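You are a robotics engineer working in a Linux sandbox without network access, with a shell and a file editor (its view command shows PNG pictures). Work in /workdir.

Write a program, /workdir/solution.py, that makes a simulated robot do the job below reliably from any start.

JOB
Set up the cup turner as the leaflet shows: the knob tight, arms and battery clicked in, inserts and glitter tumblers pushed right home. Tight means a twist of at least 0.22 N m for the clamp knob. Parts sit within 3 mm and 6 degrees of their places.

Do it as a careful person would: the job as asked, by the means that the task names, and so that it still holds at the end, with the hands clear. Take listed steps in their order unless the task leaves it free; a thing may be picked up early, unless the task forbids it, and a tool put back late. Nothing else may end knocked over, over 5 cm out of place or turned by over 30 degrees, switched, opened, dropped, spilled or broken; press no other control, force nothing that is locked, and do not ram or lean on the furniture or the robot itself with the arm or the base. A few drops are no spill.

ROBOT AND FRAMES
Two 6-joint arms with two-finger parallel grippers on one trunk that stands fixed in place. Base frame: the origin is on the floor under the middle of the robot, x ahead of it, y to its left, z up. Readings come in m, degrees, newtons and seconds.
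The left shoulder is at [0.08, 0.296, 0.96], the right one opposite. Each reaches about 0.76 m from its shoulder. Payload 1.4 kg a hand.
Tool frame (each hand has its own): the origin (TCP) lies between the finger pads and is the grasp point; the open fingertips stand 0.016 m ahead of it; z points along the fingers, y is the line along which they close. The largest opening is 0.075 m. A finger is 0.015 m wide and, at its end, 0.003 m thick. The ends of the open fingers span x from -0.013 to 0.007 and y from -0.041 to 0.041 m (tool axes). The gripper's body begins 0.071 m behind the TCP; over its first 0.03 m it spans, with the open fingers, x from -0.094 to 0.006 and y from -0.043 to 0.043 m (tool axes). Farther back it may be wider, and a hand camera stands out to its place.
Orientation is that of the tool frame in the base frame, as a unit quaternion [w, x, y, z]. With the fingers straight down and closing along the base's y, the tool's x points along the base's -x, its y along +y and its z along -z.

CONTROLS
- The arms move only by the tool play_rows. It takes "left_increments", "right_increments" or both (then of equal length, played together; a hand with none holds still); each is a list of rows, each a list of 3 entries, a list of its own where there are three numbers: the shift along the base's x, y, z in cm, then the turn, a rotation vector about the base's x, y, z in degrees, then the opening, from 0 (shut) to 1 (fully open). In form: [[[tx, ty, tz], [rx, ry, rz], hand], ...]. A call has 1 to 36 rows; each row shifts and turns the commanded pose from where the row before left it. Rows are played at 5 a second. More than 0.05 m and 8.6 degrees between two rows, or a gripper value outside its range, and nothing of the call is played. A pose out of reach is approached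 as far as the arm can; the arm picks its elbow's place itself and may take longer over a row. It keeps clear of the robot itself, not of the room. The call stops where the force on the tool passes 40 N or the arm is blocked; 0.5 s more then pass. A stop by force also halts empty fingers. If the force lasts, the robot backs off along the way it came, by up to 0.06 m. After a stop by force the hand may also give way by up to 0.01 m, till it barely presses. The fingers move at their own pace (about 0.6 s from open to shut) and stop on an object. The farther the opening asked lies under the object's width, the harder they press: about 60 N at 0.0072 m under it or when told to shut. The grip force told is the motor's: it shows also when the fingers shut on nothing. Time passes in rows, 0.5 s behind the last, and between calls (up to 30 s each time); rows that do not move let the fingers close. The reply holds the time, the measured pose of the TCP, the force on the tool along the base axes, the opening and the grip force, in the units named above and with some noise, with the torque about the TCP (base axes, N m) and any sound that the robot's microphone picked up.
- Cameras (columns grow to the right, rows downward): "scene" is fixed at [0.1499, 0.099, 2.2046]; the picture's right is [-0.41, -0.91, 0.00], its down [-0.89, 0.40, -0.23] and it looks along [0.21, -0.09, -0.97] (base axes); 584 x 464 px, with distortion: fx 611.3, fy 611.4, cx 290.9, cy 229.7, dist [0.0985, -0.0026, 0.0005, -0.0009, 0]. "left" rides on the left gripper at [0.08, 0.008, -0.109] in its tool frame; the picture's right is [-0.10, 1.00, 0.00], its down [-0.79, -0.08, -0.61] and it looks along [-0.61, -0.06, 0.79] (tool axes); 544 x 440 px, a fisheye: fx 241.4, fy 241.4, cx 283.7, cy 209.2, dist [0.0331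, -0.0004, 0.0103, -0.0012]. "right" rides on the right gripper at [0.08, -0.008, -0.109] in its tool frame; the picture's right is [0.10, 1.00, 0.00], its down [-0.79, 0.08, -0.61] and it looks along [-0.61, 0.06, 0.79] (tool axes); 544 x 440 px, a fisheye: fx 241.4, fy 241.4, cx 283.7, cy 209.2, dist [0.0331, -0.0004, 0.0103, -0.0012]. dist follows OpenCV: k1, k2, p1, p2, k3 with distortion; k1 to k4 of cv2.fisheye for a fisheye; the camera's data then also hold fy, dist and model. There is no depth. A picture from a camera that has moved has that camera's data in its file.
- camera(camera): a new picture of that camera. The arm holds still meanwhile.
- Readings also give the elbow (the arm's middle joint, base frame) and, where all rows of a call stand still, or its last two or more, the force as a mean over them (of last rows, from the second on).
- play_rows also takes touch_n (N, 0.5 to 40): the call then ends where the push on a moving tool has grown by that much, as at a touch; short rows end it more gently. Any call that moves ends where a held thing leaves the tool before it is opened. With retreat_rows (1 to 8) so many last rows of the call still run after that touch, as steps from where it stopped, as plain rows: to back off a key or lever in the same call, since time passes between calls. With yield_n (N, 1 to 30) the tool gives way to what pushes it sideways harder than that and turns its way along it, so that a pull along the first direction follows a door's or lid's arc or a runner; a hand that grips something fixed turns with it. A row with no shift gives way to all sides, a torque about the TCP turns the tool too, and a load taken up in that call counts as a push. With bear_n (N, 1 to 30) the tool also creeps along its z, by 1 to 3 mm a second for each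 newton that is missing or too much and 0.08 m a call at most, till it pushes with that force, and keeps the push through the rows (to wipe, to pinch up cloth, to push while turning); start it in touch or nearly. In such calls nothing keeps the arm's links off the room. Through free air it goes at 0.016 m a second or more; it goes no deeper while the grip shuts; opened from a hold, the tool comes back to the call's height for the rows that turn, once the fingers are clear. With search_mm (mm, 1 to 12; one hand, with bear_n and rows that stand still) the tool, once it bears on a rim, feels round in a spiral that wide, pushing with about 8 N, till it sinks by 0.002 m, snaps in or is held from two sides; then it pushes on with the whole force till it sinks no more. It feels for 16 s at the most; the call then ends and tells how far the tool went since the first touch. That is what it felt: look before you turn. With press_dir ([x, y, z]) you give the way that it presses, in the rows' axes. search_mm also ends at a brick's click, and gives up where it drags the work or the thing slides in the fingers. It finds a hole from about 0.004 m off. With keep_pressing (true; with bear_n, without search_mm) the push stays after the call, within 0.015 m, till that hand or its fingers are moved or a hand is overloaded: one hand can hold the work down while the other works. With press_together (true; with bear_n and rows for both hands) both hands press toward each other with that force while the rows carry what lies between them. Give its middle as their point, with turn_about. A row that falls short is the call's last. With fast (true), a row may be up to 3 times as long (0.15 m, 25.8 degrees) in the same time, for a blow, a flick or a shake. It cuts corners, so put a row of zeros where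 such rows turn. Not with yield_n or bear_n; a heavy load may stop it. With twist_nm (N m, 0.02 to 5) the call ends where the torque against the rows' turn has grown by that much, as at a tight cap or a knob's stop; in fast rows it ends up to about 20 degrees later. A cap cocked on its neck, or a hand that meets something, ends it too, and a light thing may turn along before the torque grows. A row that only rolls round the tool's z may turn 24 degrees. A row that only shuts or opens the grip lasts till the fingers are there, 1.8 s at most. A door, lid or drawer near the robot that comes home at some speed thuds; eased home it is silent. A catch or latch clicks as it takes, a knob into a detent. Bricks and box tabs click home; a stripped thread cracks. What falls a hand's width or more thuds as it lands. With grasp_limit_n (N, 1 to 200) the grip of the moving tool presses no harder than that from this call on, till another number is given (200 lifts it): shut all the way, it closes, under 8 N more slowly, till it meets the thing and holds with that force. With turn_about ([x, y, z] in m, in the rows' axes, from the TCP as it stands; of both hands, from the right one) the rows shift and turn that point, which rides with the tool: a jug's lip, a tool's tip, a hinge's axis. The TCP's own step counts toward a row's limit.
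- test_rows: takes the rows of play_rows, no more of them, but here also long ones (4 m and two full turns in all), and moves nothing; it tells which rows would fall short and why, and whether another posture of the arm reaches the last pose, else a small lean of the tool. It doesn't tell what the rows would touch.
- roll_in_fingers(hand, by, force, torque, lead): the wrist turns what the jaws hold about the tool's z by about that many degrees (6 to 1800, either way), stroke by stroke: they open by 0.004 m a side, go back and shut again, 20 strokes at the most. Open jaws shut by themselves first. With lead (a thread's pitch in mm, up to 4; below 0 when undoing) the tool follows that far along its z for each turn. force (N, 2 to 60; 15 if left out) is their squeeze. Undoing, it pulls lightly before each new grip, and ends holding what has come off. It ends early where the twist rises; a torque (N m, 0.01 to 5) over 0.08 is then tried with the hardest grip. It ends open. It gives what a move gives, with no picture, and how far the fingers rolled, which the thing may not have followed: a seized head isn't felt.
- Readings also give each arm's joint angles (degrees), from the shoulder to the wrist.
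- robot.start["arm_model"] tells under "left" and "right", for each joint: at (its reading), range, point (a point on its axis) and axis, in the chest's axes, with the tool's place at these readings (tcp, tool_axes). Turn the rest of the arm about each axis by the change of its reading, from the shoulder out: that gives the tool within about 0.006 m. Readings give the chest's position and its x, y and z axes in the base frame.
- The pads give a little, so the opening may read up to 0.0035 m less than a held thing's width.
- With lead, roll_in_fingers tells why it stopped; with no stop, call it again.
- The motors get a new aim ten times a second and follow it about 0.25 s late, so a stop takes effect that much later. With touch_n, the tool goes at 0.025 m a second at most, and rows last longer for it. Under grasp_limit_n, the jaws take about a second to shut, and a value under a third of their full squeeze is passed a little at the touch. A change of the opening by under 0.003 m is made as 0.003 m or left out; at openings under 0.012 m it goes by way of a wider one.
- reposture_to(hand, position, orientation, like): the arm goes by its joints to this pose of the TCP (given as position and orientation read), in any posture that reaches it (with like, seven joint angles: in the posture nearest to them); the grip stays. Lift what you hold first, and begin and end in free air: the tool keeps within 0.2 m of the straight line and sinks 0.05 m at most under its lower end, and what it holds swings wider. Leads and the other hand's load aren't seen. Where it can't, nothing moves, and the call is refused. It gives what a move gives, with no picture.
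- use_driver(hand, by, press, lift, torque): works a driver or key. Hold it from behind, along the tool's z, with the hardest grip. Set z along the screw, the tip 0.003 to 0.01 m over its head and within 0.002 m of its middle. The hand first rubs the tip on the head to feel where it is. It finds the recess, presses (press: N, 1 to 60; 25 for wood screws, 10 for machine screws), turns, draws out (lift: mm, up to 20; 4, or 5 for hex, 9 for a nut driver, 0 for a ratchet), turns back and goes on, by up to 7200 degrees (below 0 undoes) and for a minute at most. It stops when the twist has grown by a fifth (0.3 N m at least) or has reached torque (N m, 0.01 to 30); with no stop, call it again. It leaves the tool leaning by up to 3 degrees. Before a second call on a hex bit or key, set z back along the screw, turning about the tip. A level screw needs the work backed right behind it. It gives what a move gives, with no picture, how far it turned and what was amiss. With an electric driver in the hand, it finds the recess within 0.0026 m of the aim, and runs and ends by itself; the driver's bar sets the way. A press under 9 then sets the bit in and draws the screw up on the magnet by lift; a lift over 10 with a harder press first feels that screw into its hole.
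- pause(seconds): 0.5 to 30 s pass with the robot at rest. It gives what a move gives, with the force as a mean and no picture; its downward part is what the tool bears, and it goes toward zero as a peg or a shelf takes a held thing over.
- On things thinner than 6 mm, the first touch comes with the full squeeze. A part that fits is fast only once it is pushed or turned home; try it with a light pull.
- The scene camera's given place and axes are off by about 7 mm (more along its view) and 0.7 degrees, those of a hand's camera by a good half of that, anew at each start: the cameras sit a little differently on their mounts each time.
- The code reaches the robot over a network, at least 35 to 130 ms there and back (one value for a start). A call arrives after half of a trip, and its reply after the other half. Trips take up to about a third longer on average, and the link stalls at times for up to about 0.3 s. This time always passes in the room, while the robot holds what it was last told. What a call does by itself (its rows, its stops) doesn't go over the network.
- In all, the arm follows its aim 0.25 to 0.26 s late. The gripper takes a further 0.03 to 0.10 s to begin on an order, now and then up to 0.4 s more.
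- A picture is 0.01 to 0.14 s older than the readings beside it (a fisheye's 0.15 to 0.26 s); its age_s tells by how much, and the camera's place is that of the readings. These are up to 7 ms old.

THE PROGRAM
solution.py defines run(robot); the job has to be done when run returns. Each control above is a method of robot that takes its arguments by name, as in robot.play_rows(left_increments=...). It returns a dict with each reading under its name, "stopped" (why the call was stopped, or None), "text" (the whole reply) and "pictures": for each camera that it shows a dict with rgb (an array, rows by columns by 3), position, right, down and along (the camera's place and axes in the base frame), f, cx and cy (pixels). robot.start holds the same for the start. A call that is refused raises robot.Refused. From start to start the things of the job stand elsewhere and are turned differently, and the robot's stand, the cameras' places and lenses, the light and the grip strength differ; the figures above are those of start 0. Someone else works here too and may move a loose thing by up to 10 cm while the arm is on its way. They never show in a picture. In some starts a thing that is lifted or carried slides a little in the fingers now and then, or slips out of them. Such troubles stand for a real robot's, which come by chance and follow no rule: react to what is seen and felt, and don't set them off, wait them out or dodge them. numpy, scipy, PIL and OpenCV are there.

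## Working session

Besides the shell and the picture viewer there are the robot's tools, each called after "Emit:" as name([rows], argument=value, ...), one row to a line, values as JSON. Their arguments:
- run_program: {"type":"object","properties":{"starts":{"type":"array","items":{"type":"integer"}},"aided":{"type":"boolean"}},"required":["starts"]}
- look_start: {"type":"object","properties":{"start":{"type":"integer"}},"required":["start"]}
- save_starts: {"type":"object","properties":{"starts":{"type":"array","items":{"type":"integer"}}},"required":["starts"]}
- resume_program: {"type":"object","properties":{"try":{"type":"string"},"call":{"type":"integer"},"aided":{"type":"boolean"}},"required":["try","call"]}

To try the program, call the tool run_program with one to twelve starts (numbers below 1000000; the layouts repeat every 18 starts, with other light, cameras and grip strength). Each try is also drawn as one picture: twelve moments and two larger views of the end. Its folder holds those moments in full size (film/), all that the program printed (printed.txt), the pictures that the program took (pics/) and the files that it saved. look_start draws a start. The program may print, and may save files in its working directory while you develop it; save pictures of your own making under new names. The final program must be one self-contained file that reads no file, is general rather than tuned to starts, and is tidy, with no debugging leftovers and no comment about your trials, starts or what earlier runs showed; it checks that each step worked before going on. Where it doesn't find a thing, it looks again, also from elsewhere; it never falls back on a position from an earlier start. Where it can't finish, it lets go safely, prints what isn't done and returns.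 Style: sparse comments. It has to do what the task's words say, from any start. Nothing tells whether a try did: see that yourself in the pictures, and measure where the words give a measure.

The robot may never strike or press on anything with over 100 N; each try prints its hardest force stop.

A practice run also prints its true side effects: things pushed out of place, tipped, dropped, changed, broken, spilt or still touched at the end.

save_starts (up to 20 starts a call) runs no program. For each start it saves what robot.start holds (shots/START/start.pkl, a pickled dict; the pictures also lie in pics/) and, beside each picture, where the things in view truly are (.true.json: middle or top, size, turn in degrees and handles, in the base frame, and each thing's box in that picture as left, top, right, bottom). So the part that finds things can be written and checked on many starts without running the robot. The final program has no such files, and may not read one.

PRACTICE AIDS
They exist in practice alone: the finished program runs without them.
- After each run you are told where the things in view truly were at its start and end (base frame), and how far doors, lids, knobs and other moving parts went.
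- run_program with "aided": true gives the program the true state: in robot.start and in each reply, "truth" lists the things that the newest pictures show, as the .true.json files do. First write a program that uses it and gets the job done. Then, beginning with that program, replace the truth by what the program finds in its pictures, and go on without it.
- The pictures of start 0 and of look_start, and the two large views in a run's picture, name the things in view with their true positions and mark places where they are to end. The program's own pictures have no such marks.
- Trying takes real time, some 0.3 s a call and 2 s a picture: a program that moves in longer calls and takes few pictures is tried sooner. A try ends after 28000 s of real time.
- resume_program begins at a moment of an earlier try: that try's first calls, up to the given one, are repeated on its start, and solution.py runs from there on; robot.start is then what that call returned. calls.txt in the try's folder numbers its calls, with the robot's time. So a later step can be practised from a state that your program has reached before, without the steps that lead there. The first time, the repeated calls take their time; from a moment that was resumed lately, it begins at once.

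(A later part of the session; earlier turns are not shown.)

```bash
cd /workdir; cat dev/p6d_nudge.py; cat dev/p5_grasp.py
```

```text
# ---------------------------------------------------------------- parts that lie where they can't be taken

CLEAR = 0.008  # how far the fingertips keep off a part before they push it


def nudges(planner, part):
    """The shifts that a part has room for, first those that leave it the easiest to take however it turns on the way."""
    world, skin, found = planner.world, apply(part.T, SKINS[part.kind]) + 3 * MM * EZ, []
    obstacles = world.fixtures + world.lying([part])
    needed = min(clearance(skin[None], obstacles)[0], 2 * MM) - 0.5 * MM
    for T, far in itertools.product(turns(EZ, 30), (0.015, 0.03, 0.05, 0.08)):
        by = T[:3, 0] * far
        there, middle = (apply(inv(world.board.T), part.T[:3, 3] + s * by)[:2] for s in (1, 0))
        brink = [(np.abs(p) - np.array(BOARD_SIZE) * MM / 2).max() for p in (there, middle)]
        if brink[0] < max(brink[1], -0.01) and clearance(skin + np.linspace(0, by, 9)[:, None], obstacles).min() > needed:
            places = [Place(pose(part.T[:3, 3] + by, (turn(EZ, a) @ part.T)[:3, :3])) for a in (-12, 0, 12)]
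            cost = np.minimum(np.sort(planner.costs(part, places))[:, :8], 8).mean()
            found.append((cost + 20 * far - 2 * sum(planner.takeable(part, place, 15) for place in places), len(found), by))
    return [by for _, _, by in sorted(found)]


def skew_pinches(planner, part):
    """Grasps that may be turned off the part's faces, which is good enough to drag it by; the easiest first."""
    grasps, found = planner.grasps[part.kind], []
    pads = (grasps.T @ shift(z=PAD_AHEAD))[:, :3, 3]
    for hand, skew in itertools.product(planner.world.hands, range(-36, 37, 12)):
        T = pose(pads) @ turn(part.T[2, :3], skew) @ pose(-pads) @ grasps.T
        costs = awkwardness(hand, part.T @ T) + grasps.cost + abs(skew) / 20
        found += [(costs[g], hand, T[g], grasps.width[g] + abs(skew) / 2 * MM) for g in np.nonzero(np.isfinite(costs))[0]]
    found = [option[1:] for option in sorted(found, key=lambda option: option[0])[:300]]
    return [(hand, grasp, width) for hand, grasp, width in found if planner.finger_room(hand, part, Place(part.T), grasp, width, [6])]


def side_push(world, part, by):
    """The hand and pose from which the fingertips can push a part by that much, if there is one."""
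    way, heights = unit(by), apply(part.T, SKINS[part.kind])[:, 2]
    behind = np.r_[apply(part.T, part.shape.centre)[:2], heights.mean()] - 0.2 * way
    point = behind + way * (min(cast([part], behind, way[None])[0][0], 0.2) - CLEAR)
    options, height = [], heights.min() + max(3 * MM, 0.3 * np.ptp(heights) - 3 * MM)
    for yaw, tilt, roll in itertools.product(range(-180, 180, 20), (0, 15, 30, 45, 60), range(-90, 91, 30)):
        T = touching(point, way, yaw, tilt, roll)
        options.append((moved(T, (height - apply(T, TIP_CORNERS)[:, 2].min()) * EZ), tilt / 40 + abs(roll) / 60))
    options = list(itertools.compress(options, clearance(swept([T for T, _ in options], TIP_SKIN), [part]) > 3 * MM))
    shifts = [0.03 * EZ, *np.linspace(0, by + CLEAR * way, 4)]
    found = [(cost, hand, T) for hand in world.hands * bool(options)
             for T, cost in zip(*best_poses(hand, options, shifts, world.fixtures + world.lying([part])))]
    return found and min(found, key=lambda option: option[0])[1:]


def plan_nudge(planner, part):
    """A way to shift a part that can't be taken: a hand, its pose and opening, and how far the hand moves."""
    pinches = skew_pinches(planner, part)
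    for by in nudges(planner, part):
        there = Place(moved(part.T, by), unit(by), norm(by))
        for hand, grasp, width in pinches[:20]:
            if hand.reaches(there.T @ grasp) > 5 and planner.finger_room(hand, part, there, grasp, width, [6]):
                return hand, part.T @ grasp, width + 12 * MM, by + 2 * MM * EZ
        push = side_push(planner.world, part, by)
        if push:
            return (*push, TIPS, by + CLEAR * unit(by))
    raise Trouble("there is no way to take the " + part.kind)

# ---------------------------------------------------------------- grasps

PAD_AHEAD = 10.0
HOVER = 0.05


def round_pinches(places, width, step=15):
    return [((x, 0, 0), T[:3, 1], width, cost) for x, cost in places for T in turns(EX, step, 180)]


# Point between the pads, closing axis, width (mm) and how little it is liked.
PINCHES = {
    "base": [((BLOCK_X, POST_Y, 80), axis, 14, 0) for axis in (EX, EY)],
    "motor": [((0, 0, 12), EY, 46, 0), ((0, 0, 22), EY, 46, 0.5), ((0, 0, 24), EX, 49.6, 1.0), ((0, 0, -12), EX, 49.6, 2),
              ((0, 0, -12), EY, 46, 2), ((0, 0, 0), EZ, 62, 2)],
    "bar": [((0, y, z), EX, 27.4, abs(y) / 40 + (z - 4) / 3) for y in (-50, -25, 0, 25, 50) for z in (4, 6)],
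    "knob": [((0, 0, z), T[:3, 0], 29.4, cost) for z, cost in ((4, 0), (0, 2)) for T in turns(EZ, 60, 180)]
    + [((0, 0, 5), T[:3, 1], 33.5, 1.5) for T in turns(EZ, 60, 180)],
    "pan": [((x, 0, 4.5), EY, 58, abs(x) / 50) for x in (-25, 0, 25)]
    + [((x, 0, 6), EX, 2, 2.5) for x in (-51, 51)] + [((x, 0, -2), EY, 58, 3) for x in (-30, 0, 30)],
    "arm": [((39, 0, 0), axis, 24, 0) for axis in (EY, EZ)] + round_pinches([(15, 1.5)], 15.8) + round_pinches([(-25, 4)], 15.8, 30),
    "insert": round_pinches([(-6, 0)], 50),
    **{kind: round_pinches([(-15, 0)], 56.2) + round_pinches([(-38, 3), (10, 3), (35, 5)], 56.2, 30) for kind in ("red", "blue")},
    "battery": [((0, 0, 9), EY, 30, 0), ((0, -4, 7), EX, 44, 0.3), ((0, -4, 0), EZ, 42, 0.6),
                ((0, 4, 7), EX, 44, 0.6), ((0, 4, 0), EZ, 42, 0.8), ((0, 0, -6), EY, 30, 1)],
}
SYMMETRIES = {"motor": [np.eye(4)], "bar": turns(EZ, 180), "knob": turns(EZ, 15), "pan": turns(EZ, 180),
              "arm": turns(EX, 90), "insert": [A @ B for A in turns(EZ, 180) for B in turns(EX, 15)],
              "red": turns(EX, 15), "blue": turns(EX, 15), "battery": [np.eye(4)]}
# The sides that a part can be put down on, and how little each is liked.
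STANCES = {"motor": {0: 0, 1: 1, 2: 1, 3: 1, 5: 1}, "bar": {0: 0}, "pan": {0: 0, 3: 4, 5: 1}, "knob": {0: 0, 3: 0.3, 5: 1},
           "arm": {0: 0}, "battery": {0: 0, 1: 0.3, 2: 0, 3: 0.3, 4: 0.3, 5: 1}, "insert": {4: 0}, "red": {4: 0}, "blue": {4: 0}}


class Grasps:
    """All the ways to take one kind of part: the tool's poses in the part's frame."""

    def __init__(self, kind):
        found = []
        for point, axis, width, cost in PINCHES[kind]:
            first = unit(np.cross(axis, EX if abs(axis[0]) < 0.01 else EZ))
            for y in (axis, -axis):
                start = pose(np.array(point) * MM, np.c_[np.cross(y, first), y, first])
                found += [(start @ T @ shift(z=-PAD_AHEAD), width * MM, cost) for T in turns(EY, 10)]
        T, width, cost = map(np.array, zip(*found))
        free = clearance(swept(T, BODY_SKIN), [new_part(kind, np.eye(4))]) > 6 * MM
        self.T, self.width, self.cost = T[free], width[free], cost[free] / 2
        hands = [np.vstack([finger_skin(w + 6 * MM), BODY_SKIN]) for w in self.width]
        hull = ConvexHull(hands[0]).vertices
        self.outline = np.array([apply(T, points[hull]) for T, points in zip(self.T, hands)])


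def awkwardness(hand, tools, lift=HOVER, least=5):
    """How awkward each of these poses is for the hand; inf where it can't be had."""
    tilt = np.arccos(np.clip(-tools[:, 2, 2], -1, 1)) / DEG
    cost = np.full(len(tools), np.inf)
    k = np.nonzero(tilt < 66)[0]
    tools = tools[k]
    room = np.minimum(hand.reaches(tools), hand.reaches(tools + pose(lift * EZ) - np.eye(4)) + 3)
    awkward = ((tilt[k] - 20) / 40) ** 2 + 8 / np.maximum(room, 1) + 2 * tools[:, 2, 1] ** 2
    for T in hand.shunned:
        awkward += 4 * (norm(tools[:, :3, 3] - T[:3, 3], axis=1) < 0.04) * ((tools[:, :3, :3] * T[:3, :3]).sum((1, 2)) > 2.85)
    cost[k] = np.where(room > least, awkward, np.inf)
    return cost


class Place:
    """A pose for a part, the straight way that it is moved to get there, and the narrowest grip that will do."""

    def __init__(self, T, way=-EZ, run=0.0, final=False, floor=TABLE_LEVEL, cost=0.0, narrowest=0.0):
        self.T, self.way, self.run, self.final, self.floor, self.cost, self.narrowest = T, way, run, final, floor, cost, narrowest
        self.rooms = {}


class Move:
    """One lift of a part: the hand, its grasp, where it goes, and the room beside the fingers."""

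    def __init__(self, hand, grasp, width, place, room):
        self.hand, self.grasp, self.width, self.place, self.room = hand, grasp, width, place, room


class Planner:
    LIFT_COST = 5.0

    def __init__(self, world):
        self.world = world
        self.grasps = {kind: Grasps(kind) for kind in PINCHES}

    def finger_room(self, hand, part, place, grasp, width, gaps=(8, 5, 3), spare=2.5 * MM):
        """How far (m) the fingers can open to each side there, or 0 if the hand doesn't fit."""
        obstacles, itself = self.world.fixtures + self.world.lying([part]), [new_part(part.kind, place.T)] * (part is not hand.held)
        tool = place.T @ grasp
        poses = [moved(tool, EZ * h) for h in (0, 0.015, 0.03, HOVER)]
        poses += [moved(tool, -place.way * s) for s in np.arange(place.run, 0, -0.015)]
        if clearance(swept(poses, BODY_SKIN), obstacles).min() < spare + 4.5 * MM or hand.reaches(poses[-1]) < -3:
            return 0
        for side in np.array(gaps) * MM:
            fingers = swept(poses, finger_skin(min(width + 2 * side, FULL_WIDTH)))
            least = min(clearance(fingers, obstacles[:2]).min() + 1.3 * MM, clearance(fingers, obstacles[2:]).min())
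            if least > spare and clearance(fingers[:4], itself).min() > 0:
                return side
        return 0

    def spots(self, part, keep_out, count):
        """Free places on the board or the table, far from other things and from each other."""
        grid = np.array([(x, y, 0) for x in range(-165, 136, 20) for y in range(-480, 481, 20)]) * MM
        inside = np.array(BOARD_SIZE) * MM / 2 - np.abs(grid[:, :2])
        grid[inside.min(1) < 0, 2] = -BOARD_THICKNESS * MM
        grid = apply(self.world.board.T, grid)
        others = np.vstack([apply(p.T, SKINS[p.kind]) for p in self.world.lying([part]) + keep_out])
        room = np.minimum(cKDTree(others[:, :2]).query(grid[:, :2])[0], np.abs(inside.min(1)) + 0.012)
        merit = np.minimum(room, 0.07) - 0.02 * (inside.min(1) < 0) - 0.1 * np.abs(grid[:, 0] - 0.36) - count / 400 * np.abs(grid[:, 1])
        found = []
        for k in np.argsort(-merit):
            if room[k] > 0.028 and len(found) < count and all(norm(grid[k] - p) > 0.22 / count ** 0.5 for p in found):
                found.append(grid[k])
        return found

    def stops(self, part, keep_out=(), final=False, count=10):
        """Places where the part could be put down."""
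        stances = [(max(twins(part.kind, SIDES[k]), key=lambda T: T[2, :3] @ part.T[2, :3]), cost) for k, cost in STANCES[part.kind].items()]
        stances = [(moved(S, -apply(S, FOOTING[part.kind])[:, 2].min() * EZ), cost) for S, cost in stances]
        poses, costs = map(np.array, zip(*[(pose(p) @ Y @ S, cost) for p in self.spots(part, list(keep_out), count)
                                           for Y in turns(EZ, 15) for S, cost in stances]))
        points = swept(poses, SKINS[part.kind][::3])
        free = clearance(points, self.world.lying([part]) + list(keep_out) + self.world.fixtures[2:]) > 0.014
        local = apply(inv(self.world.board.T), points)
        inside = (np.array(BOARD_SIZE) * MM / 2 - np.abs(local[..., :2])).min(-1)
        off = local[..., 2].min(1) < -4 * MM
        good = free & np.where(off, inside.max(1) < -6 * MM, inside.min(1) > -4 * MM) & (local[..., 0].min(1) > -0.195)
        return [Place(poses[k], final=final, floor=points[k, :, 2].min(), cost=costs[k] + 0.4 * off[k]) for k in np.nonzero(good)[0]]

    def costs(self, part, places):
        """For each place, the cost of each of the left hand's grasps and then of the right hand's."""
        grasps = self.grasps[part.kind]
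        cost = np.array([np.hstack([awkwardness(hand, place.T @ grasps.T) + grasps.cost + place.cost for hand in self.world.hands])
                         for place in places])
        cost[np.tile([((grasps.outline @ place.T[2, :3]).min(1) + place.T[2, 3] < place.floor + MM) | (grasps.width < place.narrowest)
                      for place in places], 2)] = np.inf
        return cost

    def grasp(self, part, g):
        """The hand, the tool's pose and the width that column g of the costs stands for."""
        grasps = self.grasps[part.kind]
        side, k = divmod(g, len(grasps.T))
        return self.world.hands[side], grasps.T[k], grasps.width[k]

    def room(self, part, place, g):
        if g not in place.rooms:
            hand, grasp, width = self.grasp(part, g)
            place.rooms[g] = self.finger_room(hand, part, place, grasp, width)
        return place.rooms[g]

    def takeable(self, part, place, tries=1000):
        """Whether one of the so many easiest grasps has room at that place."""
        cost = self.costs(part, [place])[0]
        return any(self.room(part, place, g) for g in np.argsort(cost)[:min(tries, np.isfinite(cost).sum())])

    def rated(self, part, stops, goals):
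        """The stops, each made dearer by the cost of a lift from there to a goal."""
        if stops:
            for stop, cost in zip(stops, self.costs(part, stops) + self.costs(part, goals).min(0)):
                stop.cost += min(np.sort(cost)[3], 2 * self.LIFT_COST)
        return stops

    def chain(self, part, places, lifts):
        """The cheapest series of at most that many lifts from the first place to a final one. The room for the
        fingers is checked only for the lifts that come into question."""
        cost, final = self.costs(part, places).astype(np.float32), np.array([place.final for place in places])
        checked, due = set(), {(k, g) for k, place in enumerate(places) for g in place.rooms}
        for _ in range(min(2500, 10 ** 10 // (cost.size * lifts))):
            for k, g in due:
                room = self.room(part, places[k], g)
                cost[k, g] += 0.3 * max(0.008 / room - 1, 0) if room else np.inf
            checked |= due
            to_go, choices = np.where(final, 0, np.inf).astype(np.float32), []
            for _ in range(lifts):
                arrive = cost[1:] + to_go[1:, None]
                total = cost + (arrive.min(0) + self.LIFT_COST)
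                choices.append((total, arrive))
                to_go = np.where(final, 0, total.min(1))
            if np.isinf(to_go[0]):
                break
            here, steps = 0, []
            while not final[here]:
                total, arrive = choices.pop()
                g = total[here].argmin()
                steps.append((here, g, arrive[:, g].argmin() + 1))
                here = steps[-1][2]
            due = {(k, g) for first, g, last in steps for k in (first, last)} - checked
            if not due:
                return to_go[0], [Move(*self.grasp(part, g), places[last], places[first].rooms[g]) for first, g, last in steps]
        return np.inf, []

    def next_move(self, part, goals):
        """The first lift on the way to a goal; None if the part can't be taken there from where it lies."""
        if not any(self.takeable(part, goal) for goal in goals):
            raise Trouble("the hands can't get to the place of the " + part.kind)
        places = [Place(part.T)] + goals
        if not self.takeable(part, places[0]):
            return None
        cost, moves = self.chain(part, places, 1)
        for bound, count in ((2 * self.LIFT_COST + 2, 10), (3 * self.LIFT_COST + 4, 45), (100, 120)):
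            if cost > bound:
                other = self.chain(part, places + self.stops(part, count=count), 4)
                cost, moves = other if other[0] < cost else (cost, moves)
        LOG("PLAN", part.kind, "%.1f" % cost, [(m.hand.side, describe(m.place.T @ m.grasp), P6(m.grasp), float(m.room)) for m in moves])
        return moves[0] if moves else None

    def onward(self, hand, *choices):
        """Where to take the held part, as it lies in the fingers: the easiest place of the first choice that
        has one; else, or if it has slid far, a place to put it down."""
        part = hand.held
        grasp = inv(part.local)
        for places in itertools.chain((choice() for choice in choices if hand.firm), (self.stops(part, count=n) for n in (10, 45))):
            places = [place for place in places if hand.width >= place.narrowest]
            tools = np.array([place.T @ grasp for place in places]).reshape(-1, 4, 4)
            costs = awkwardness(hand, tools, 0.02, 0) + [place.cost for place in places]
            for spare, k in itertools.product((2 * MM, -0.5 * MM), np.argsort(costs)[:min(30, np.isfinite(costs).sum())]):
                room = self.finger_room(hand, part, places[k], grasp, hand.width, (8, 5, 3, 2), spare)
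                if room:
                    return places[k], room
        raise Trouble("there is nowhere to put the " + part.kind)
```

```bash
cd /workdir; cat dev/p7_job.py
```

```text
# ---------------------------------------------------------------- handling parts

def squeezed(local, grasp):
    """A part's pose in the hand once the pads have squared and centred it."""
    point = apply(local @ grasp, (0, 0, PAD_AHEAD * MM))
    return pose(point * (1, 0, 1), rot(np.cross((local @ grasp)[:3, 1], EY))) @ pose(-point) @ local


class Handler:
    """Takes parts up, carries them and puts them down."""

    def __init__(self, world):
        self.world, self.planner, self.base = world, Planner(world), world.base

    def grip(self, part, move):
        """Shut the hand on a part; tells False if the part turns out to lie elsewhere."""
        world, hand = self.world, move.hand

        def tool():
            return part.T @ move.grasp

        world.park(world.other(hand))
        hand.preshape(move.width + 2 * move.room)
        hand.shunned.append(tool())
        world.travel(hand, moved(tool(), HOVER * EZ))
        found = inspect(world, hand, part)
        if found:
            hand.creep(tool(), -EZ, (35, 22, 12))
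            part.slack = resting(part.T, 1.5, 1.5, 0.1 if part is self.base else 1)
            found = world.look(hand, part).shows(part) > 0.33 or inspect(world, hand, part)
        if found:
            hand.creep(tool(), -EZ, (5, 1.5, 0))
            hand.jaws(0)
            LOG("GRIP", part.kind, "%.1f of %.1f" % (hand.width / MM, move.width / MM), P6(inv(tool()) @ hand.T))
            if abs(hand.width - move.width) > (5 * MM if move.width > 6 * MM else 3 * MM) or hand.width < 0.4 * MM:
                part.lost = True
                raise Trouble("the %s hand missed the %s" % (hand.side, part.kind))
            hand.hold(part)
        hand.shunned.pop()
        return found

    def take(self, part, move):
        hand = move.hand
        if self.grip(part, move):
            part.local = squeezed(part.local, move.grasp)
            if part.kind == "knob" and hand.width < 30 * MM < move.width:
                part.local = part.local @ turn(EZ, 30)
            hand.hold(part)
            hand.rise(HOVER, speed=0.015)
            self.world.look(hand)

    def release(self, hand, room, parent=None):
        hand.drop().attach(parent)
        hand.jaws(hand.width + 2 * room + 1 * MM)
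        hand.rise(HOVER)

    def put(self, hand, place, room):
        world, part = self.world, hand.held
        LOG("PUT", part.kind, P6(inv(world.board.T) @ place.T), describe(place.T @ inv(part.local)))
        world.travel(hand, moved(place.T @ inv(part.local), 0.03 * EZ))
        before = part.local
        world.look(hand)
        if gap(before, part.local)[1] > 10:
            raise Trouble("the %s has slid in the fingers" % part.kind)
        hand.creep(place.T @ inv(part.local), -EZ, (18, 10, 5, 1.5, -1.5))
        self.release(hand, room)
        part.T = place.T
        inspect(world, hand, part)

    def nudge(self, part):
        """Drag or push a part a little way, to where it can be taken."""
        world, start = self.world, part.T
        hand, tool, opening, by = plan_nudge(self.planner, part)
        LOG("NUDGE", part.kind, hand.side, describe(tool), opening / MM, by / MM)
        world.park(world.other(hand))
        hand.preshape(opening)
        hand.shunned.append(tool)
        world.travel(hand, moved(tool, 0.03 * EZ))
        if inspect(world, hand, part):
            tool = moved(tool, (part.T - start)[:3, 3] * (1, 1, 0))
            hand.creep(tool, -EZ, (18, 9, 3, 0))
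            hand.jaws(0)
            hand.follow(line(tool, moved(tool, by)), 0.005)
            hand.jaws(opening)
            hand.step(-3 * MM * unit(by))
            hand.rise(HOVER)
            part.T = moved(part.T, by * (1, 1, 0))
            inspect(world, hand, part)
        hand.shunned.pop()

    def fetch(self, part, goals):
        """Get a part into a hand that can take it to one of the goals; gives the hand, that place and its room."""
        for _ in range(7):
            planned = []
            if part.lost:
                seek(self.world, part)
            if not isinstance(part.parent, Hand):
                move = self.planner.next_move(part, goals())
                if move:
                    planned = [move.place] * (not move.place.final)
                    self.take(part, move)
                else:
                    self.nudge(part)
            if isinstance(part.parent, Hand):
                hand = part.parent
                place, room = self.planner.onward(hand, lambda: planned, goals)
                if place.final:
                    return hand, place, room
                if not planned:
                    hand.shunned += [place.T @ inv(part.local) for place in goals()[:24]]
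                self.put(hand, place, room)
        raise Trouble("the %s can't be got hold of" % part.kind)

    def set_aside(self, part, path):
        """Take a part off the base's path, to where it will be easy to mount from."""
        keep_out = [new_part("base", T) for T in path[::4] + path[-1:]]
        later = [place for seat in seats(keep_out[-1]) if seat.kind == part.kind for place in seat.places()]
        self.put(*self.fetch(part, lambda: self.planner.rated(part, self.planner.stops(part, keep_out, True, 24), later)))

    def drag_base(self, move, path):
        """Slide the base along the path, with some of its weight taken up unless it is held by a loose bar."""
        kinds = [part.kind for part in self.world.group(self.base)]
        uplift = 0.007 * EZ * ("bar" not in kinds or "knob" in kinds)
        LOG("DRAG", move.hand.side, describe(self.base.T @ move.grasp), len(path), P6(inv(self.world.board.T) @ path[-1]))
        if self.grip(self.base, move):
            hand, grasp = move.hand, inv(self.base.local)
            hand.step(uplift, speed=0.004)
            lift = (hand.T @ inv(grasp))[2, 3] - path[0][2, 3]
            hand.follow([moved(T @ grasp, lift * EZ) for T in path], 0.01)
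            hand.creep(moved(path[-1] @ grasp, lift * EZ), -EZ, (0, 0))
            hand.step(-uplift, speed=0.004)
            hand.relax()
            self.release(hand, move.room)
            self.base.T = path[-1]
            inspect(self.world, hand, self.base)
            LOG("DRAGGED", P6(inv(self.world.board.T) @ self.base.T))

    def arrange_base(self, leeway):
        """Bring the base to where both hands can work on it, clearing its way first."""
        for _ in range(10):
            path, blocking = plan_base(self.world, leeway)
            drag = path and (blocking or plan_drag(self.planner, path))
            holding = [hand for hand in self.world.hands if hand.held]
            if not drag:
                break
            if holding:
                self.put(holding[0], *self.planner.onward(holding[0]))
            elif blocking:
                self.set_aside(blocking[0], path)
            else:
                self.drag_base(*drag)

    def glance(self, hand, *sought):
        self.base.slack = resting(self.base.T, 1.5, 0.8, 0.05)
        return self.world.look(hand, self.base, *sought)

    def watch(self, hand, *sought):
        """Look at the base and these parts; it is trouble if the base has been moved, or a held part has slid."""
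        view = self.glance(hand, *sought)
        if not hand.firm:
            raise Trouble("the %s has slid in the fingers" % hand.held.kind)
        if view.shows(self.base) < 0.35 and not inspect(self.world, hand, self.base):
            raise Trouble("the base has been moved")
        return view


# ---------------------------------------------------------------- the job

# The size of the parts that go into pockets, how far the first corner hangs under its neighbours, and how far it is drawn (mm).
POCKETED = {"motor": ((49.6, 46, 62), 5.0, 6), "battery": ((44, 30, 42), 6.2, 4.5)}
HOPS = ((2.7, 0), (-2.7, 0), (0, 2.5), (0, -2.5), (5, 0), (-5, 0))
ARM_DROOPS = (-3, -6, -1, -4.5)  # a loose arm's tail sags, and it jams when pushed from above
TIGHT = 0.36


class Job(Handler):
    def __init__(self, world):
        super().__init__(world)
        self.seats, self.entering = seats(self.base), None

    def line_up(self, hand, seat, aim):
        """Bring the held part to aim, given in its seat's frame, looking on the way."""
        part, under = hand.held, [seat.on.part] if seat.on else []

        def tool():
            return seat.T @ aim @ inv(part.local)

        self.world.park(self.world.other(hand))
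        before = np.array([moved(tool(), -0.016 * seat.direction + up * EZ) for up in (0.025, 0.012, 0)])
        room = clearance(swept(before, hand.skin()), self.world.lying(under), 8 * MM)
        self.world.travel(hand, before[(np.minimum(hand.reaches(before), 4) + room / MM).argmax()])
        self.watch(hand)
        hand.go(moved(tool(), -0.018 * seat.direction), speed=0.012)
        for marks in ((13, 9.5, 6.5), (4.5, 3, 1.5, 0)):
            self.watch(hand, *under)
            hand.creep(tool(), seat.direction, marks)
        LOG("LINED", seat.name, P6(inv(seat.T @ aim) @ part.T), describe(hand.T))

    def corner_in(self, hand, seat):
        """Dip one corner into the pocket, draw it into the pocket's corner and stand the part up there."""
        size, dip, draw = POCKETED[seat.kind]

        def tipped(toward, share, inside, depth):
            corner = pose((toward - EZ) * size / 2 * MM)
            lean = corner @ pose(R=rot(np.cross(EZ, toward / size) * share * dip)) @ inv(corner)
            return pose((seat.engaged - depth * MM) * EZ - toward * inside * MM) @ lean

        def tool(*stage):
            return seat.T @ tipped(*stage) @ inv(hand.held.local)

        def handiness(toward):
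            tools = np.array([tool(toward, 1, 0, depth) for depth in (dip, -10, -30)])
            points = swept(tools, np.vstack([finger_skin(hand.width), BODY_SKIN]))
            room = clearance(points, self.world.fixtures + self.world.lying()).min()
            tried = sum(np.array_equal(toward, earlier) for earlier in seat.tries)
            return min(hand.reaches(tools).min(), 30) + 6 * min(room / MM, 5) - 9 * tried

        corner = max((np.array([x, y, 0]) for x in (1, -1) for y in (1, -1)), key=handiness)
        LOG("CORNER", corner, "%.0f" % handiness(corner))
        seat.tries.append(corner)
        self.line_up(hand, seat, tipped(corner, 1, 2, -2))
        self.entering = seat
        lead = hand.aim @ inv(hand.read)
        for share, inside, more in ((1, 2, 0), (1, -draw, 0), (0.5, -draw, 0), (0, 1 - draw, 1), (0, -0.4 * draw, 3), (0, 0, 4)):
            depth = 2 * dip - 5 + more
            hand.play(hand.rows_along([lead @ hand.calibration.reading(tool(corner, share, inside, depth))], 0.003))
            LOG("  stage", (share, inside, depth), P6(inv(seat.T) @ hand.held.T))

    def slide(self, hand, seat):
        """Push the held part in lightly. Where it meets the rim, try a little to the side, first of all the way
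        that the camera judges worst; where it jams, circle. Tells whether it went in."""
        way, start, travel = seat.direction, hand.T, seat.offsets()[0]
        limit, newtons = (4.5, 1.5) if seat.kind in AXLE else (8, 3)
        sight = seat.part.T[:3, 3] - (hand.T @ hand.mount)[:3, 3]
        across = unit(np.cross(way, sight))
        hops = [(np.cross(across, way) * a + across * b) * MM for a, b in HOPS]
        for hop in [None] + (hops if travel > seat.engaged > 5 * MM else []):
            if hop is not None:
                hand.creep(moved(start, hop), way, (1.5, 1.5, 0))
            push = Push(hand, way, seat.part.T[:3, 3])
            run = travel - (push.origin - start[:3, 3]) @ way
            for radius in (2, 3.5, 5, 0):
                push.until(limit, run + 8 * MM, newtons)
                short = run - push.gained
                if short < seat.catch + 4 * MM or not radius or short > seat.engaged - 4 * MM and radius > 2:
                    break
                push.circle(radius * MM)
            if seat.kind == "battery" and push.depth > run - 6 * MM:
                push.until(19, run + 15 * MM, 3, 22)
            push.ease()
            LOG("  hop", hop is not None and hop / MM, "short %.1f" % (short / MM))
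            if short < max(seat.enough, seat.engaged - 5 * MM):
                break
        view = self.glance(hand)
        seen = view.shows(self.base) > 0.35 or relocate(self.world, self.base, [view], self.base.T[:3, 3])
        LOG("SLID", seat.name, "travel %.1f" % (travel / MM), "offsets %.1f %.1f %.1f" % tuple(np.divide(seat.offsets(), (MM, MM, 1))), seen)
        return self.world.link.clicked or seen and seat.offsets()[0] < seat.enough and seat.offsets()[1] < 0.012

    def insert(self, seat):
        hand, place, room = self.fetch(seat.part, seat.places)
        self.world.link.clicked = False
        if seat.kind in POCKETED:
            self.corner_in(hand, seat)
        else:
            seat.tries.append(None)
            self.line_up(hand, seat, pose(-(seat.engaged + 2 * MM) * seat.way, (inv(seat.T) @ place.T)[:3, :3]))
            self.entering = seat
        if not self.slide(hand, seat):
            hand.step(-seat.direction * (max(seat.engaged - seat.offsets()[0], 0) + 0.018), speed=0.006)
            self.entering = None
            raise Trouble("the %s didn't go in" % seat.name)
        self.entering, seat.fast, seat.presses = None, self.world.link.clicked, 0
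        self.release(hand, room, self.base)
        self.examine(seat, hand)

    def examine(self, seat, hand):
        """Measure how a part sits; one that isn't in its seat is loose again."""
        part, same = seat.part, seat.nearest(seat.part.T)
        part.T = seat.T @ pose(-seat.way * max(seat.offsets()[0], 0)) @ same
        mm, degrees = (0.4, 0.6) if seat.kind in AXLE else (0.5, (1, 1, 8)) if seat.kind == "knob" else (1.5, 1.5)
        part.slack = spread(np.where(seat.way, 2.5, mm), degrees, inv(same))
        quality = self.watch(hand, part).shows(part)
        proud = seat.kind in POCKETED and seat.offsets()[0] > 3.5 * MM
        if quality < (0.55 if proud else 0.35):
            part.attach(None)
            inspect(self.world, hand, part)
        short, aside, angle = seat.offsets()
        leeway = 3 if seat.fast or seat.kind in AXLE + ("knob",) else 1
        inside = short < max(3 * MM, seat.engaged - 3 * MM) and aside < leeway * 2.6 * MM and angle < leeway * 5
        if seat.kind == "pan":
            inside = short < 4.5 * MM and aside < (1.7 + 0.2 * len(seat.tries)) * MM and angle < 3.7
        inside = inside and not (proud and seat.presses > 1)
        part.attach(self.base if inside else None)
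        LOG("SITS", seat.name, "%.2f" % quality, "offsets %.1f %.1f %.1f" % (short / MM, aside / MM, angle), inside, seat.fast)

    def tighten(self, seat):
        """Screw the knob down in strokes, and at last by small steps till the twist has risen enough."""
        world, knob = self.world, seat.part
        phase = turn(EZ, heading(knob.local[:3, 0]))

        def axis():
            return seat.T @ shift(z=7.5) @ phase

        hand, grasp, span = plan_turning(world, axis())
        LOG("TURN", hand.side, describe(axis() @ grasp), span)
        world.park(world.other(hand))
        hand.preshape(0.044)
        hand.shunned.append(axis() @ grasp)
        world.travel(hand, moved(axis() @ grasp, 0.03 * EZ))
        free, wary = [], False
        for count in range(3600 // span):
            if count % 4 == 0:
                knob.slack = spread((0.3, 0.3, 1.5), (0.3, 0.3, 8))
                self.watch(hand, knob)
            hand.creep(axis() @ grasp, -EZ, (12, 4, 0) if count == 0 else (0,))
            hand.jaws(0)
            if not 0.025 < hand.width < 0.036:
                raise Trouble("the hand missed the knob")
            lead, start = inv(hand.read) @ hand.aim, hand.T

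            def aims(first, last):
                return [hand.calibration.reading(T) @ lead for T in stroke(axis(), grasp, first, last, 1.5)[1:]]

            def turned():
                return wrap(heading(start[:3, 1]) - heading(hand.T[:3, 1]))

            twists = []
            if not wary:
                wary = bool(hand.play(hand.rows_along(aims(0, -span), 0.02), twist_nm=0.2)["stopped"])
                free += [hand.twist] * (not wary)
            for angle in np.arange(max(turned(), 0) + 4, span + 12, 3) if wary else ():
                hand.play(hand.rows_along(aims(1 - angle, -angle), 0.02), rest=1)
                twists.append(hand.twist - np.median(free[-5:] or [0.1]))
                seat.fast = len(twists) > 2 and np.median(twists[-3:]) > TIGHT
                if seat.fast:
                    break
            LOG("  stroke", count, "w%.1f" % (hand.width / MM), "turned %.0f" % turned(), "Mz %.2f" % hand.twist, *["%.2f" % t for t in twists])
            wary, angle = wary and np.median(twists[-3:] or [1]) > 0.1, turned()
            knob.local = moved(knob.local, -EZ * np.clip(seat.offsets()[0], 0, angle / 360 * MM)) @ turn(EZ, -angle)
            if twists:
                hand.relax()
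            hand.jaws(0.044)
            if seat.fast:
                break
            phase = phase @ turn(EZ, wrap(-angle, 60))
            hand.go(*stroke(axis(), grasp, -angle - wrap(-angle, 60), 0), speed=0.02)
        hand.shunned.pop()
        hand.rise(HOVER)
        self.examine(seat, hand)

    def touch(self, hand, tool, way, *sought):
        """Bring the fingertips to just short of tool(), the pose in which they touch."""
        hand.preshape(TIPS)
        hand.shunned.append(tool())
        self.world.travel(hand, moved(tool(), -0.018 * way))
        self.watch(hand, *sought)
        hand.creep(tool(), way, (12, 8, 4.5))
        hand.shunned.pop()
        return apply(hand.T, (0, 0, 0.016))

    def push_home(self, seat):
        """Push a part onto its axle with the fingertips, while the other hand holds the turner down."""
        world, part = self.world, seat.part
        above = {"arm": ARM_DROOPS[seat.presses % len(ARM_DROOPS)], "insert": 14}.get(seat.kind, 0)
        tail = apply(part.T, (part.shape.corners[:, 0].min(), 0, 0)) + above * MM * EZ
        run = max(seat.offsets()[0], 0)
        hand, tool, hold = plan_press(world, seat, tail, run)
        LOG("PRESS", hand.side, describe(tool), describe(hold), P6(inv(self.base.T) @ hold))
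        helper, tool, hold = world.other(hand), inv(part.T) @ tool, inv(self.base.T) @ hold
        world.park(hand)
        brace = Push(helper, -EZ, self.touch(helper, lambda: self.base.T @ hold, -EZ))
        brace.until(25, 0.03, 5, 28)
        push = Push(hand, seat.direction, self.touch(hand, lambda: part.T @ tool, seat.direction), brace)
        push.until(27 if seat.catch else 16, run + 0.035, 2.8)
        self.pressed(seat, push)
        brace.ease()
        helper.rise(0.04)
        hand.step(0.035 * EZ - 0.01 * seat.direction)
        self.examine(seat, hand)

    def press_down(self, seat):
        part = seat.part
        hand, tool = plan_top_press(self.world, part, apply(part.T, (0, 0, part.shape.corners[:, 2].max())))
        LOG("PRESS", hand.side, describe(tool))
        tool = inv(part.T) @ tool
        self.world.park(self.world.other(hand))
        push = Push(hand, -EZ, self.touch(hand, lambda: part.T @ tool, -EZ))
        push.until(30, 0.035, 4, 32)
        self.pressed(seat, push)
        hand.rise(0.035)
        self.examine(seat, hand)

    def pressed(self, seat, push):
        """End a push. A catch that stays silent under many hard pushes had taken before."""
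        seat.presses += push.force > (22 if seat.catch else 12) or push.hand.load > 33
        seat.fast = self.world.link.clicked or seat.presses > 3 * bool(seat.catch)
        self.world.link.clicked = False
        push.ease(0.005)
        seat.part.T = moved(seat.part.T, seat.direction * seat.offsets()[0] * seat.fast)

    def home(self, seat):
        if seat.part is None or seat.part.parent is not self.base:
            return False
        if seat.catch:
            return seat.fast and seat.offsets()[0] < 2.5 * MM
        return seat.kind == "pan" or seat.offsets()[0] < (1.5 if seat.kind in AXLE and not seat.fast else 3) * MM

    def work_on(self, seat):
        if seat.part.parent is not self.base:
            self.insert(seat)
        elif seat.kind == "knob":
            self.tighten(seat)
        elif seat.kind in AXLE:
            self.push_home(seat)
        else:
            self.press_down(seat)

    def recover(self, seat, failures):
        """Free the hands after trouble, and find out how things stand."""
        world, entering, self.entering = self.world, self.entering, None
        for hand in world.hands:
            if hand.held and (entering or hand.held is self.base):
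                hand.relax()
                self.release(hand, 5 * MM, entering and self.base)
            elif hand.T[2, 3] < TABLE_LEVEL + 0.17:
                if not hand.held and hand.opening == 0:
                    hand.jaws(hand.width + 0.012)
                hand.go(world.raised(hand, hand.T, hand.T[2, 3] + 0.04), speed=0.01)
            if not hand.firm:
                self.put(hand, *self.planner.onward(hand))
        hand = peek(world, apply(self.base.T, (0, 0, 0.04)), hidden=world.group(self.base))
        if hand:
            inspect(world, hand, self.base)
            if seat.part.parent is self.base:
                self.examine(seat, hand)
        for hand in world.hands:
            if hand.held and (failures % 3 == 0 or hand.held is not seat.part):
                hand.shunned.append(seat.T @ seat.nearest(hand.held.T) @ inv(hand.held.local))
                self.put(hand, *self.planner.onward(hand))
        for part in world.parts:
            if part.lost:
                seek(world, part)

    def mount(self, seat):
        taken = [other.part for other in self.seats]
        loose = [part for part in self.world.parts if part.kind == seat.kind and part not in taken]
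        seat.part = seat.part or max(loose, key=lambda part: part.T[1, 3])
        failures, shaken, seat.done = 0, False, False
        for _ in range(18):
            try:
                if shaken:
                    self.recover(seat, failures)
                shaken = False
                seat.done = self.home(seat)
                if seat.done:
                    LOG("HOME", seat.name)
                    return
                if failures % 4 < 3:
                    self.arrange_base(2 if failures > 3 or len(self.world.group(self.base)) == 1 else 5)
                self.work_on(seat)
            except Trouble as trouble:
                print("%s: %s" % (seat.name, trouble))
                LOG("TROUBLE", seat.name, trouble)
                failures, shaken = failures + 1, True
        raise Trouble("the %s could not be fitted" % seat.name)

    def check(self):
        """Look once more at the parts that the later steps could have nudged."""
        for seat in self.seats[-3:]:
            hand = peek(self.world, seat.part.T[:3, 3], hidden=[seat.part])
            if hand:
                self.examine(seat, hand)
            self.mount(seat)

    def finish(self):
        """Put down what is held and take both hands out of the way."""
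        for hand in self.world.hands:
            try:
                if hand.held:
                    self.put(hand, *self.planner.onward(hand))
                self.world.park(hand)
            except Trouble as trouble:
                print(trouble)


def run(robot):
    world = World(robot)
    TRUTH(world, "start")
    try:
        survey(world)
    except Trouble as trouble:
        print("Nothing is done:", trouble)
        return
    job = Job(world)
    try:
        for seat in job.seats:
            job.mount(seat)
        job.check()
    except Trouble as trouble:
        print("Stopped:", trouble)
    job.finish()
    left = [seat.name for seat in job.seats if not (seat.done and seat.part.parent is world.base)]
    print("Not done: " + ", ".join(left) if left else "The cup turner is set up.")
    TRUTH(world, "end")
```

```bash
cd /workdir; grep -n "PLAN bar" runs/041_start276/log.txt; awk '/PLAN bar/{f=1} f' runs/041_start276/log.txt | cut -c1-260 | head -70
```

```text
334:PLAN bar 6.9 [('left', 't19/y87', '[0.0 -3.4 15.4|-116.4 -116.4 -20.5]', 0.005)]
PLAN bar 6.9 [('left', 't19/y87', '[0.0 -3.4 15.4|-116.4 -116.4 -20.5]', 0.005)]
  #240 t477 play r 14  [ 270.9 -326.5  998.6] F [3.4 0.4 2.4] M [0.01, 0.0, -0.06] w56.6 g0  
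  #242 t481 play l 14  [288.8 236.3 811.2] F [ 0.2 -1.7  0.8] M [0.01, -0.02, 0.04] w37.6 g0  
 look #243 left q0.64 corr [-0.2 -0.1 0.4|-0.0 -0.0 -0.0] board:74/0.73 base:137/0.74 rest:140/0.60 blue:68/0.60 insert:34/0.26 motor:51/0.75 bar:140/0.63 arm:136/0.60 cpu0.5
   sought bar q0.63 moved [-1.9 -0.2 0.7|-0.5 1.3 -1.0] err [-9.6  1.  -1.4] y95.0 t17
  relocate bar 1 stayed 1.24 found 1.45 [-0.0 -1.1 4.6|1.9 -35.5 -0.6]
TROUBLE clamp bar there is no way to take the bar
  #244 t488 play l 6  [289.3 235.9 850.8] F [-0.3  0.1 -1.3] M [-0.03, -0.04, -0.02] w37.6 g0  
  #247 t491 play l 10  [406.2 105.2 922.4] F [-3.   1.4 -1.6] M [0.05, -0.11, 0.01] w74.5 g0  
 look #248 left q0.68 corr [0.3 -0.3 -0.6|-0.1 0.0 0.1] board:96/0.76 base:917/0.69 rest:165/0.55 red:61/0.76 insert:55/0.65 pan:39/0.51 motor:167/0.61 motor:126/0.61 battery:25/0.78 knob:64/0.55 cpu0.5
   sought base q0.69 moved [-0.3 0.9 0.1|-0.0 0.0 0.1] err [-8.4  2.8  1.3] y-93.0 t0
  relocate base 1 stayed 1.54 found 1.62 [0.3 -0.4 -0.5|-0.1 0.1 -0.0]
TROUBLE clamp bar there is no way to take the bar
  #251 t498 play l 1  [407.4 105.2 922.3] F [-3.2  0.7 -0.6] M [0.03, 0.0, -0.04] w74.5 g0  
 look #252 left q0.68 corr [-0.1 -0.1 -0.2|0.0 -0.0 0.0] board:94/0.78 base:915/0.69 rest:159/0.55 red:57/0.78 insert:57/0.67 pan:39/0.54 motor:164/0.61 motor:134/0.59 battery:24/0.79 knob:66/0.56 cpu0.6
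   sought base q0.69 moved [-0.1 0.1 0.0|0.0 -0.0 0.0] err [-8.5  2.9  1.4] y-93.0 t0
  relocate base 1 stayed 1.48 found 1.57 [0.3 -0.5 -0.6|-0.1 0.0 -0.0]
TROUBLE clamp bar there is no way to take the bar
  #255 t506 play l 1  [407.7 105.2 922.5] F [-2.   0.4  0.3] M [0.02, 0.01, 0.01] w74.5 g0  
 look #256 left q0.67 corr [-0.0 0.0 -0.0|-0.0 0.0 -0.0] board:91/0.80 base:919/0.67 rest:157/0.54 red:60/0.77 insert:52/0.67 pan:40/0.56 motor:166/0.60 motor:137/0.57 battery:22/0.80 knob:63/0.55 cpu0.6
   sought base q0.67 moved [-0.0 -0.1 0.1|-0.0 -0.0 -0.0] err [-8.6  2.9  1.5] y-93.0 t0
  relocate base 1 stayed 1.51 found 1.56 [0.3 -0.5 -0.6|-0.1 0.0 -0.0]
TROUBLE clamp bar there is no way to take the bar
  #259 t514 play l 1  [407.8 105.2 922.6] F [-0.4 -0.1  1. ] M [0.05, 0.0, -0.03] w74.5 g0  
 look #260 left q0.69 corr [0.0 0.1 0.1|-0.0 -0.0 -0.0] board:91/0.64 base:920/0.70 rest:157/0.58 red:61/0.80 insert:51/0.69 pan:41/0.59 motor:164/0.62 motor:136/0.60 battery:24/0.83 knob:64/0.58 cpu0.5
   sought base q0.70 moved [0.0 -0.1 -0.0|0.0 -0.0 -0.0] err [-8.6  2.8  1.5] y-93.0 t0
  relocate base 1 stayed 0.60 found 0.00 [0.0 0.0 0.0|0.0 0.0 0.0]
TROUBLE clamp bar there is no way to take the bar
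  #263 t520 play l 1  [407.8 105.2 922.6] F [-1.3 -0.2  0.8] M [0.02, 0.0, 0.03] w74.5 g0  
 look #264 left q0.68 corr [0.0 -0.1 -0.1|-0.0 0.0 0.0] board:91/0.81 base:919/0.68 rest:158/0.55 red:66/0.76 insert:51/0.66 pan:40/0.58 motor:162/0.60 motor:137/0.57 battery:21/0.82 knob:64/0.58 cpu0.7
   sought base q0.68 moved [-0.1 -0.0 0.0|-0.0 0.0 -0.0] err [-8.7  2.7  1.5] y-93.0 t0
  relocate base 1 stayed 1.48 found 1.54 [0.3 -0.4 -0.6|-0.0 0.1 -0.0]
TROUBLE clamp bar there is no way to take the bar
SKIP clamp bar
  #267 t529 play l 1  [408.3 105.  922.4] F [-3.1  0.5 -1.5] M [0.04, 0.0, -0.03] w74.5 g0  
 look #268 left q0.67 corr [0.0 0.1 -0.0|-0.0 0.0 0.0] board:93/0.81 base:912/0.68 rest:154/0.50 red:67/0.81 insert:52/0.67 pan:39/0.58 motor:164/0.59 motor:136/0.58 battery:24/0.79 knob:60/0.59 cpu0.7
   sought base q0.68 moved [0.0 -0.1 -0.0|0.0 0.0 -0.0] err [-8.6  2.6  1.5] y-93.0 t0
  relocate base 1 stayed 1.47 found 1.57 [0.3 -0.4 -0.6|-0.0 0.1 -0.0]
TIME clamp bar 528.9
  #270 t538 play l 13  [ 271.6  483.1 1000.9] F [-0.8 -0.8 -3.2] M [0.0, -0.05, -0.09] w74.5 g0  
TRUTH end [437.0 57.0 748.0|0.0 0.0 -3.0] base [ 0.  0. 59.] y0 t0; motor [54. 68. 63.] y0 t90; insert [-67. 357.  30.] y1 t90; tumbler [  55. -197.   35.] y1 t90; motor [ 53. -28.  63.] y0 t90; pan [ 147. -277.    8.] y-177 t0; insert [ -56. -199.   30.] y1 t
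END cpu 367 calls 271
```

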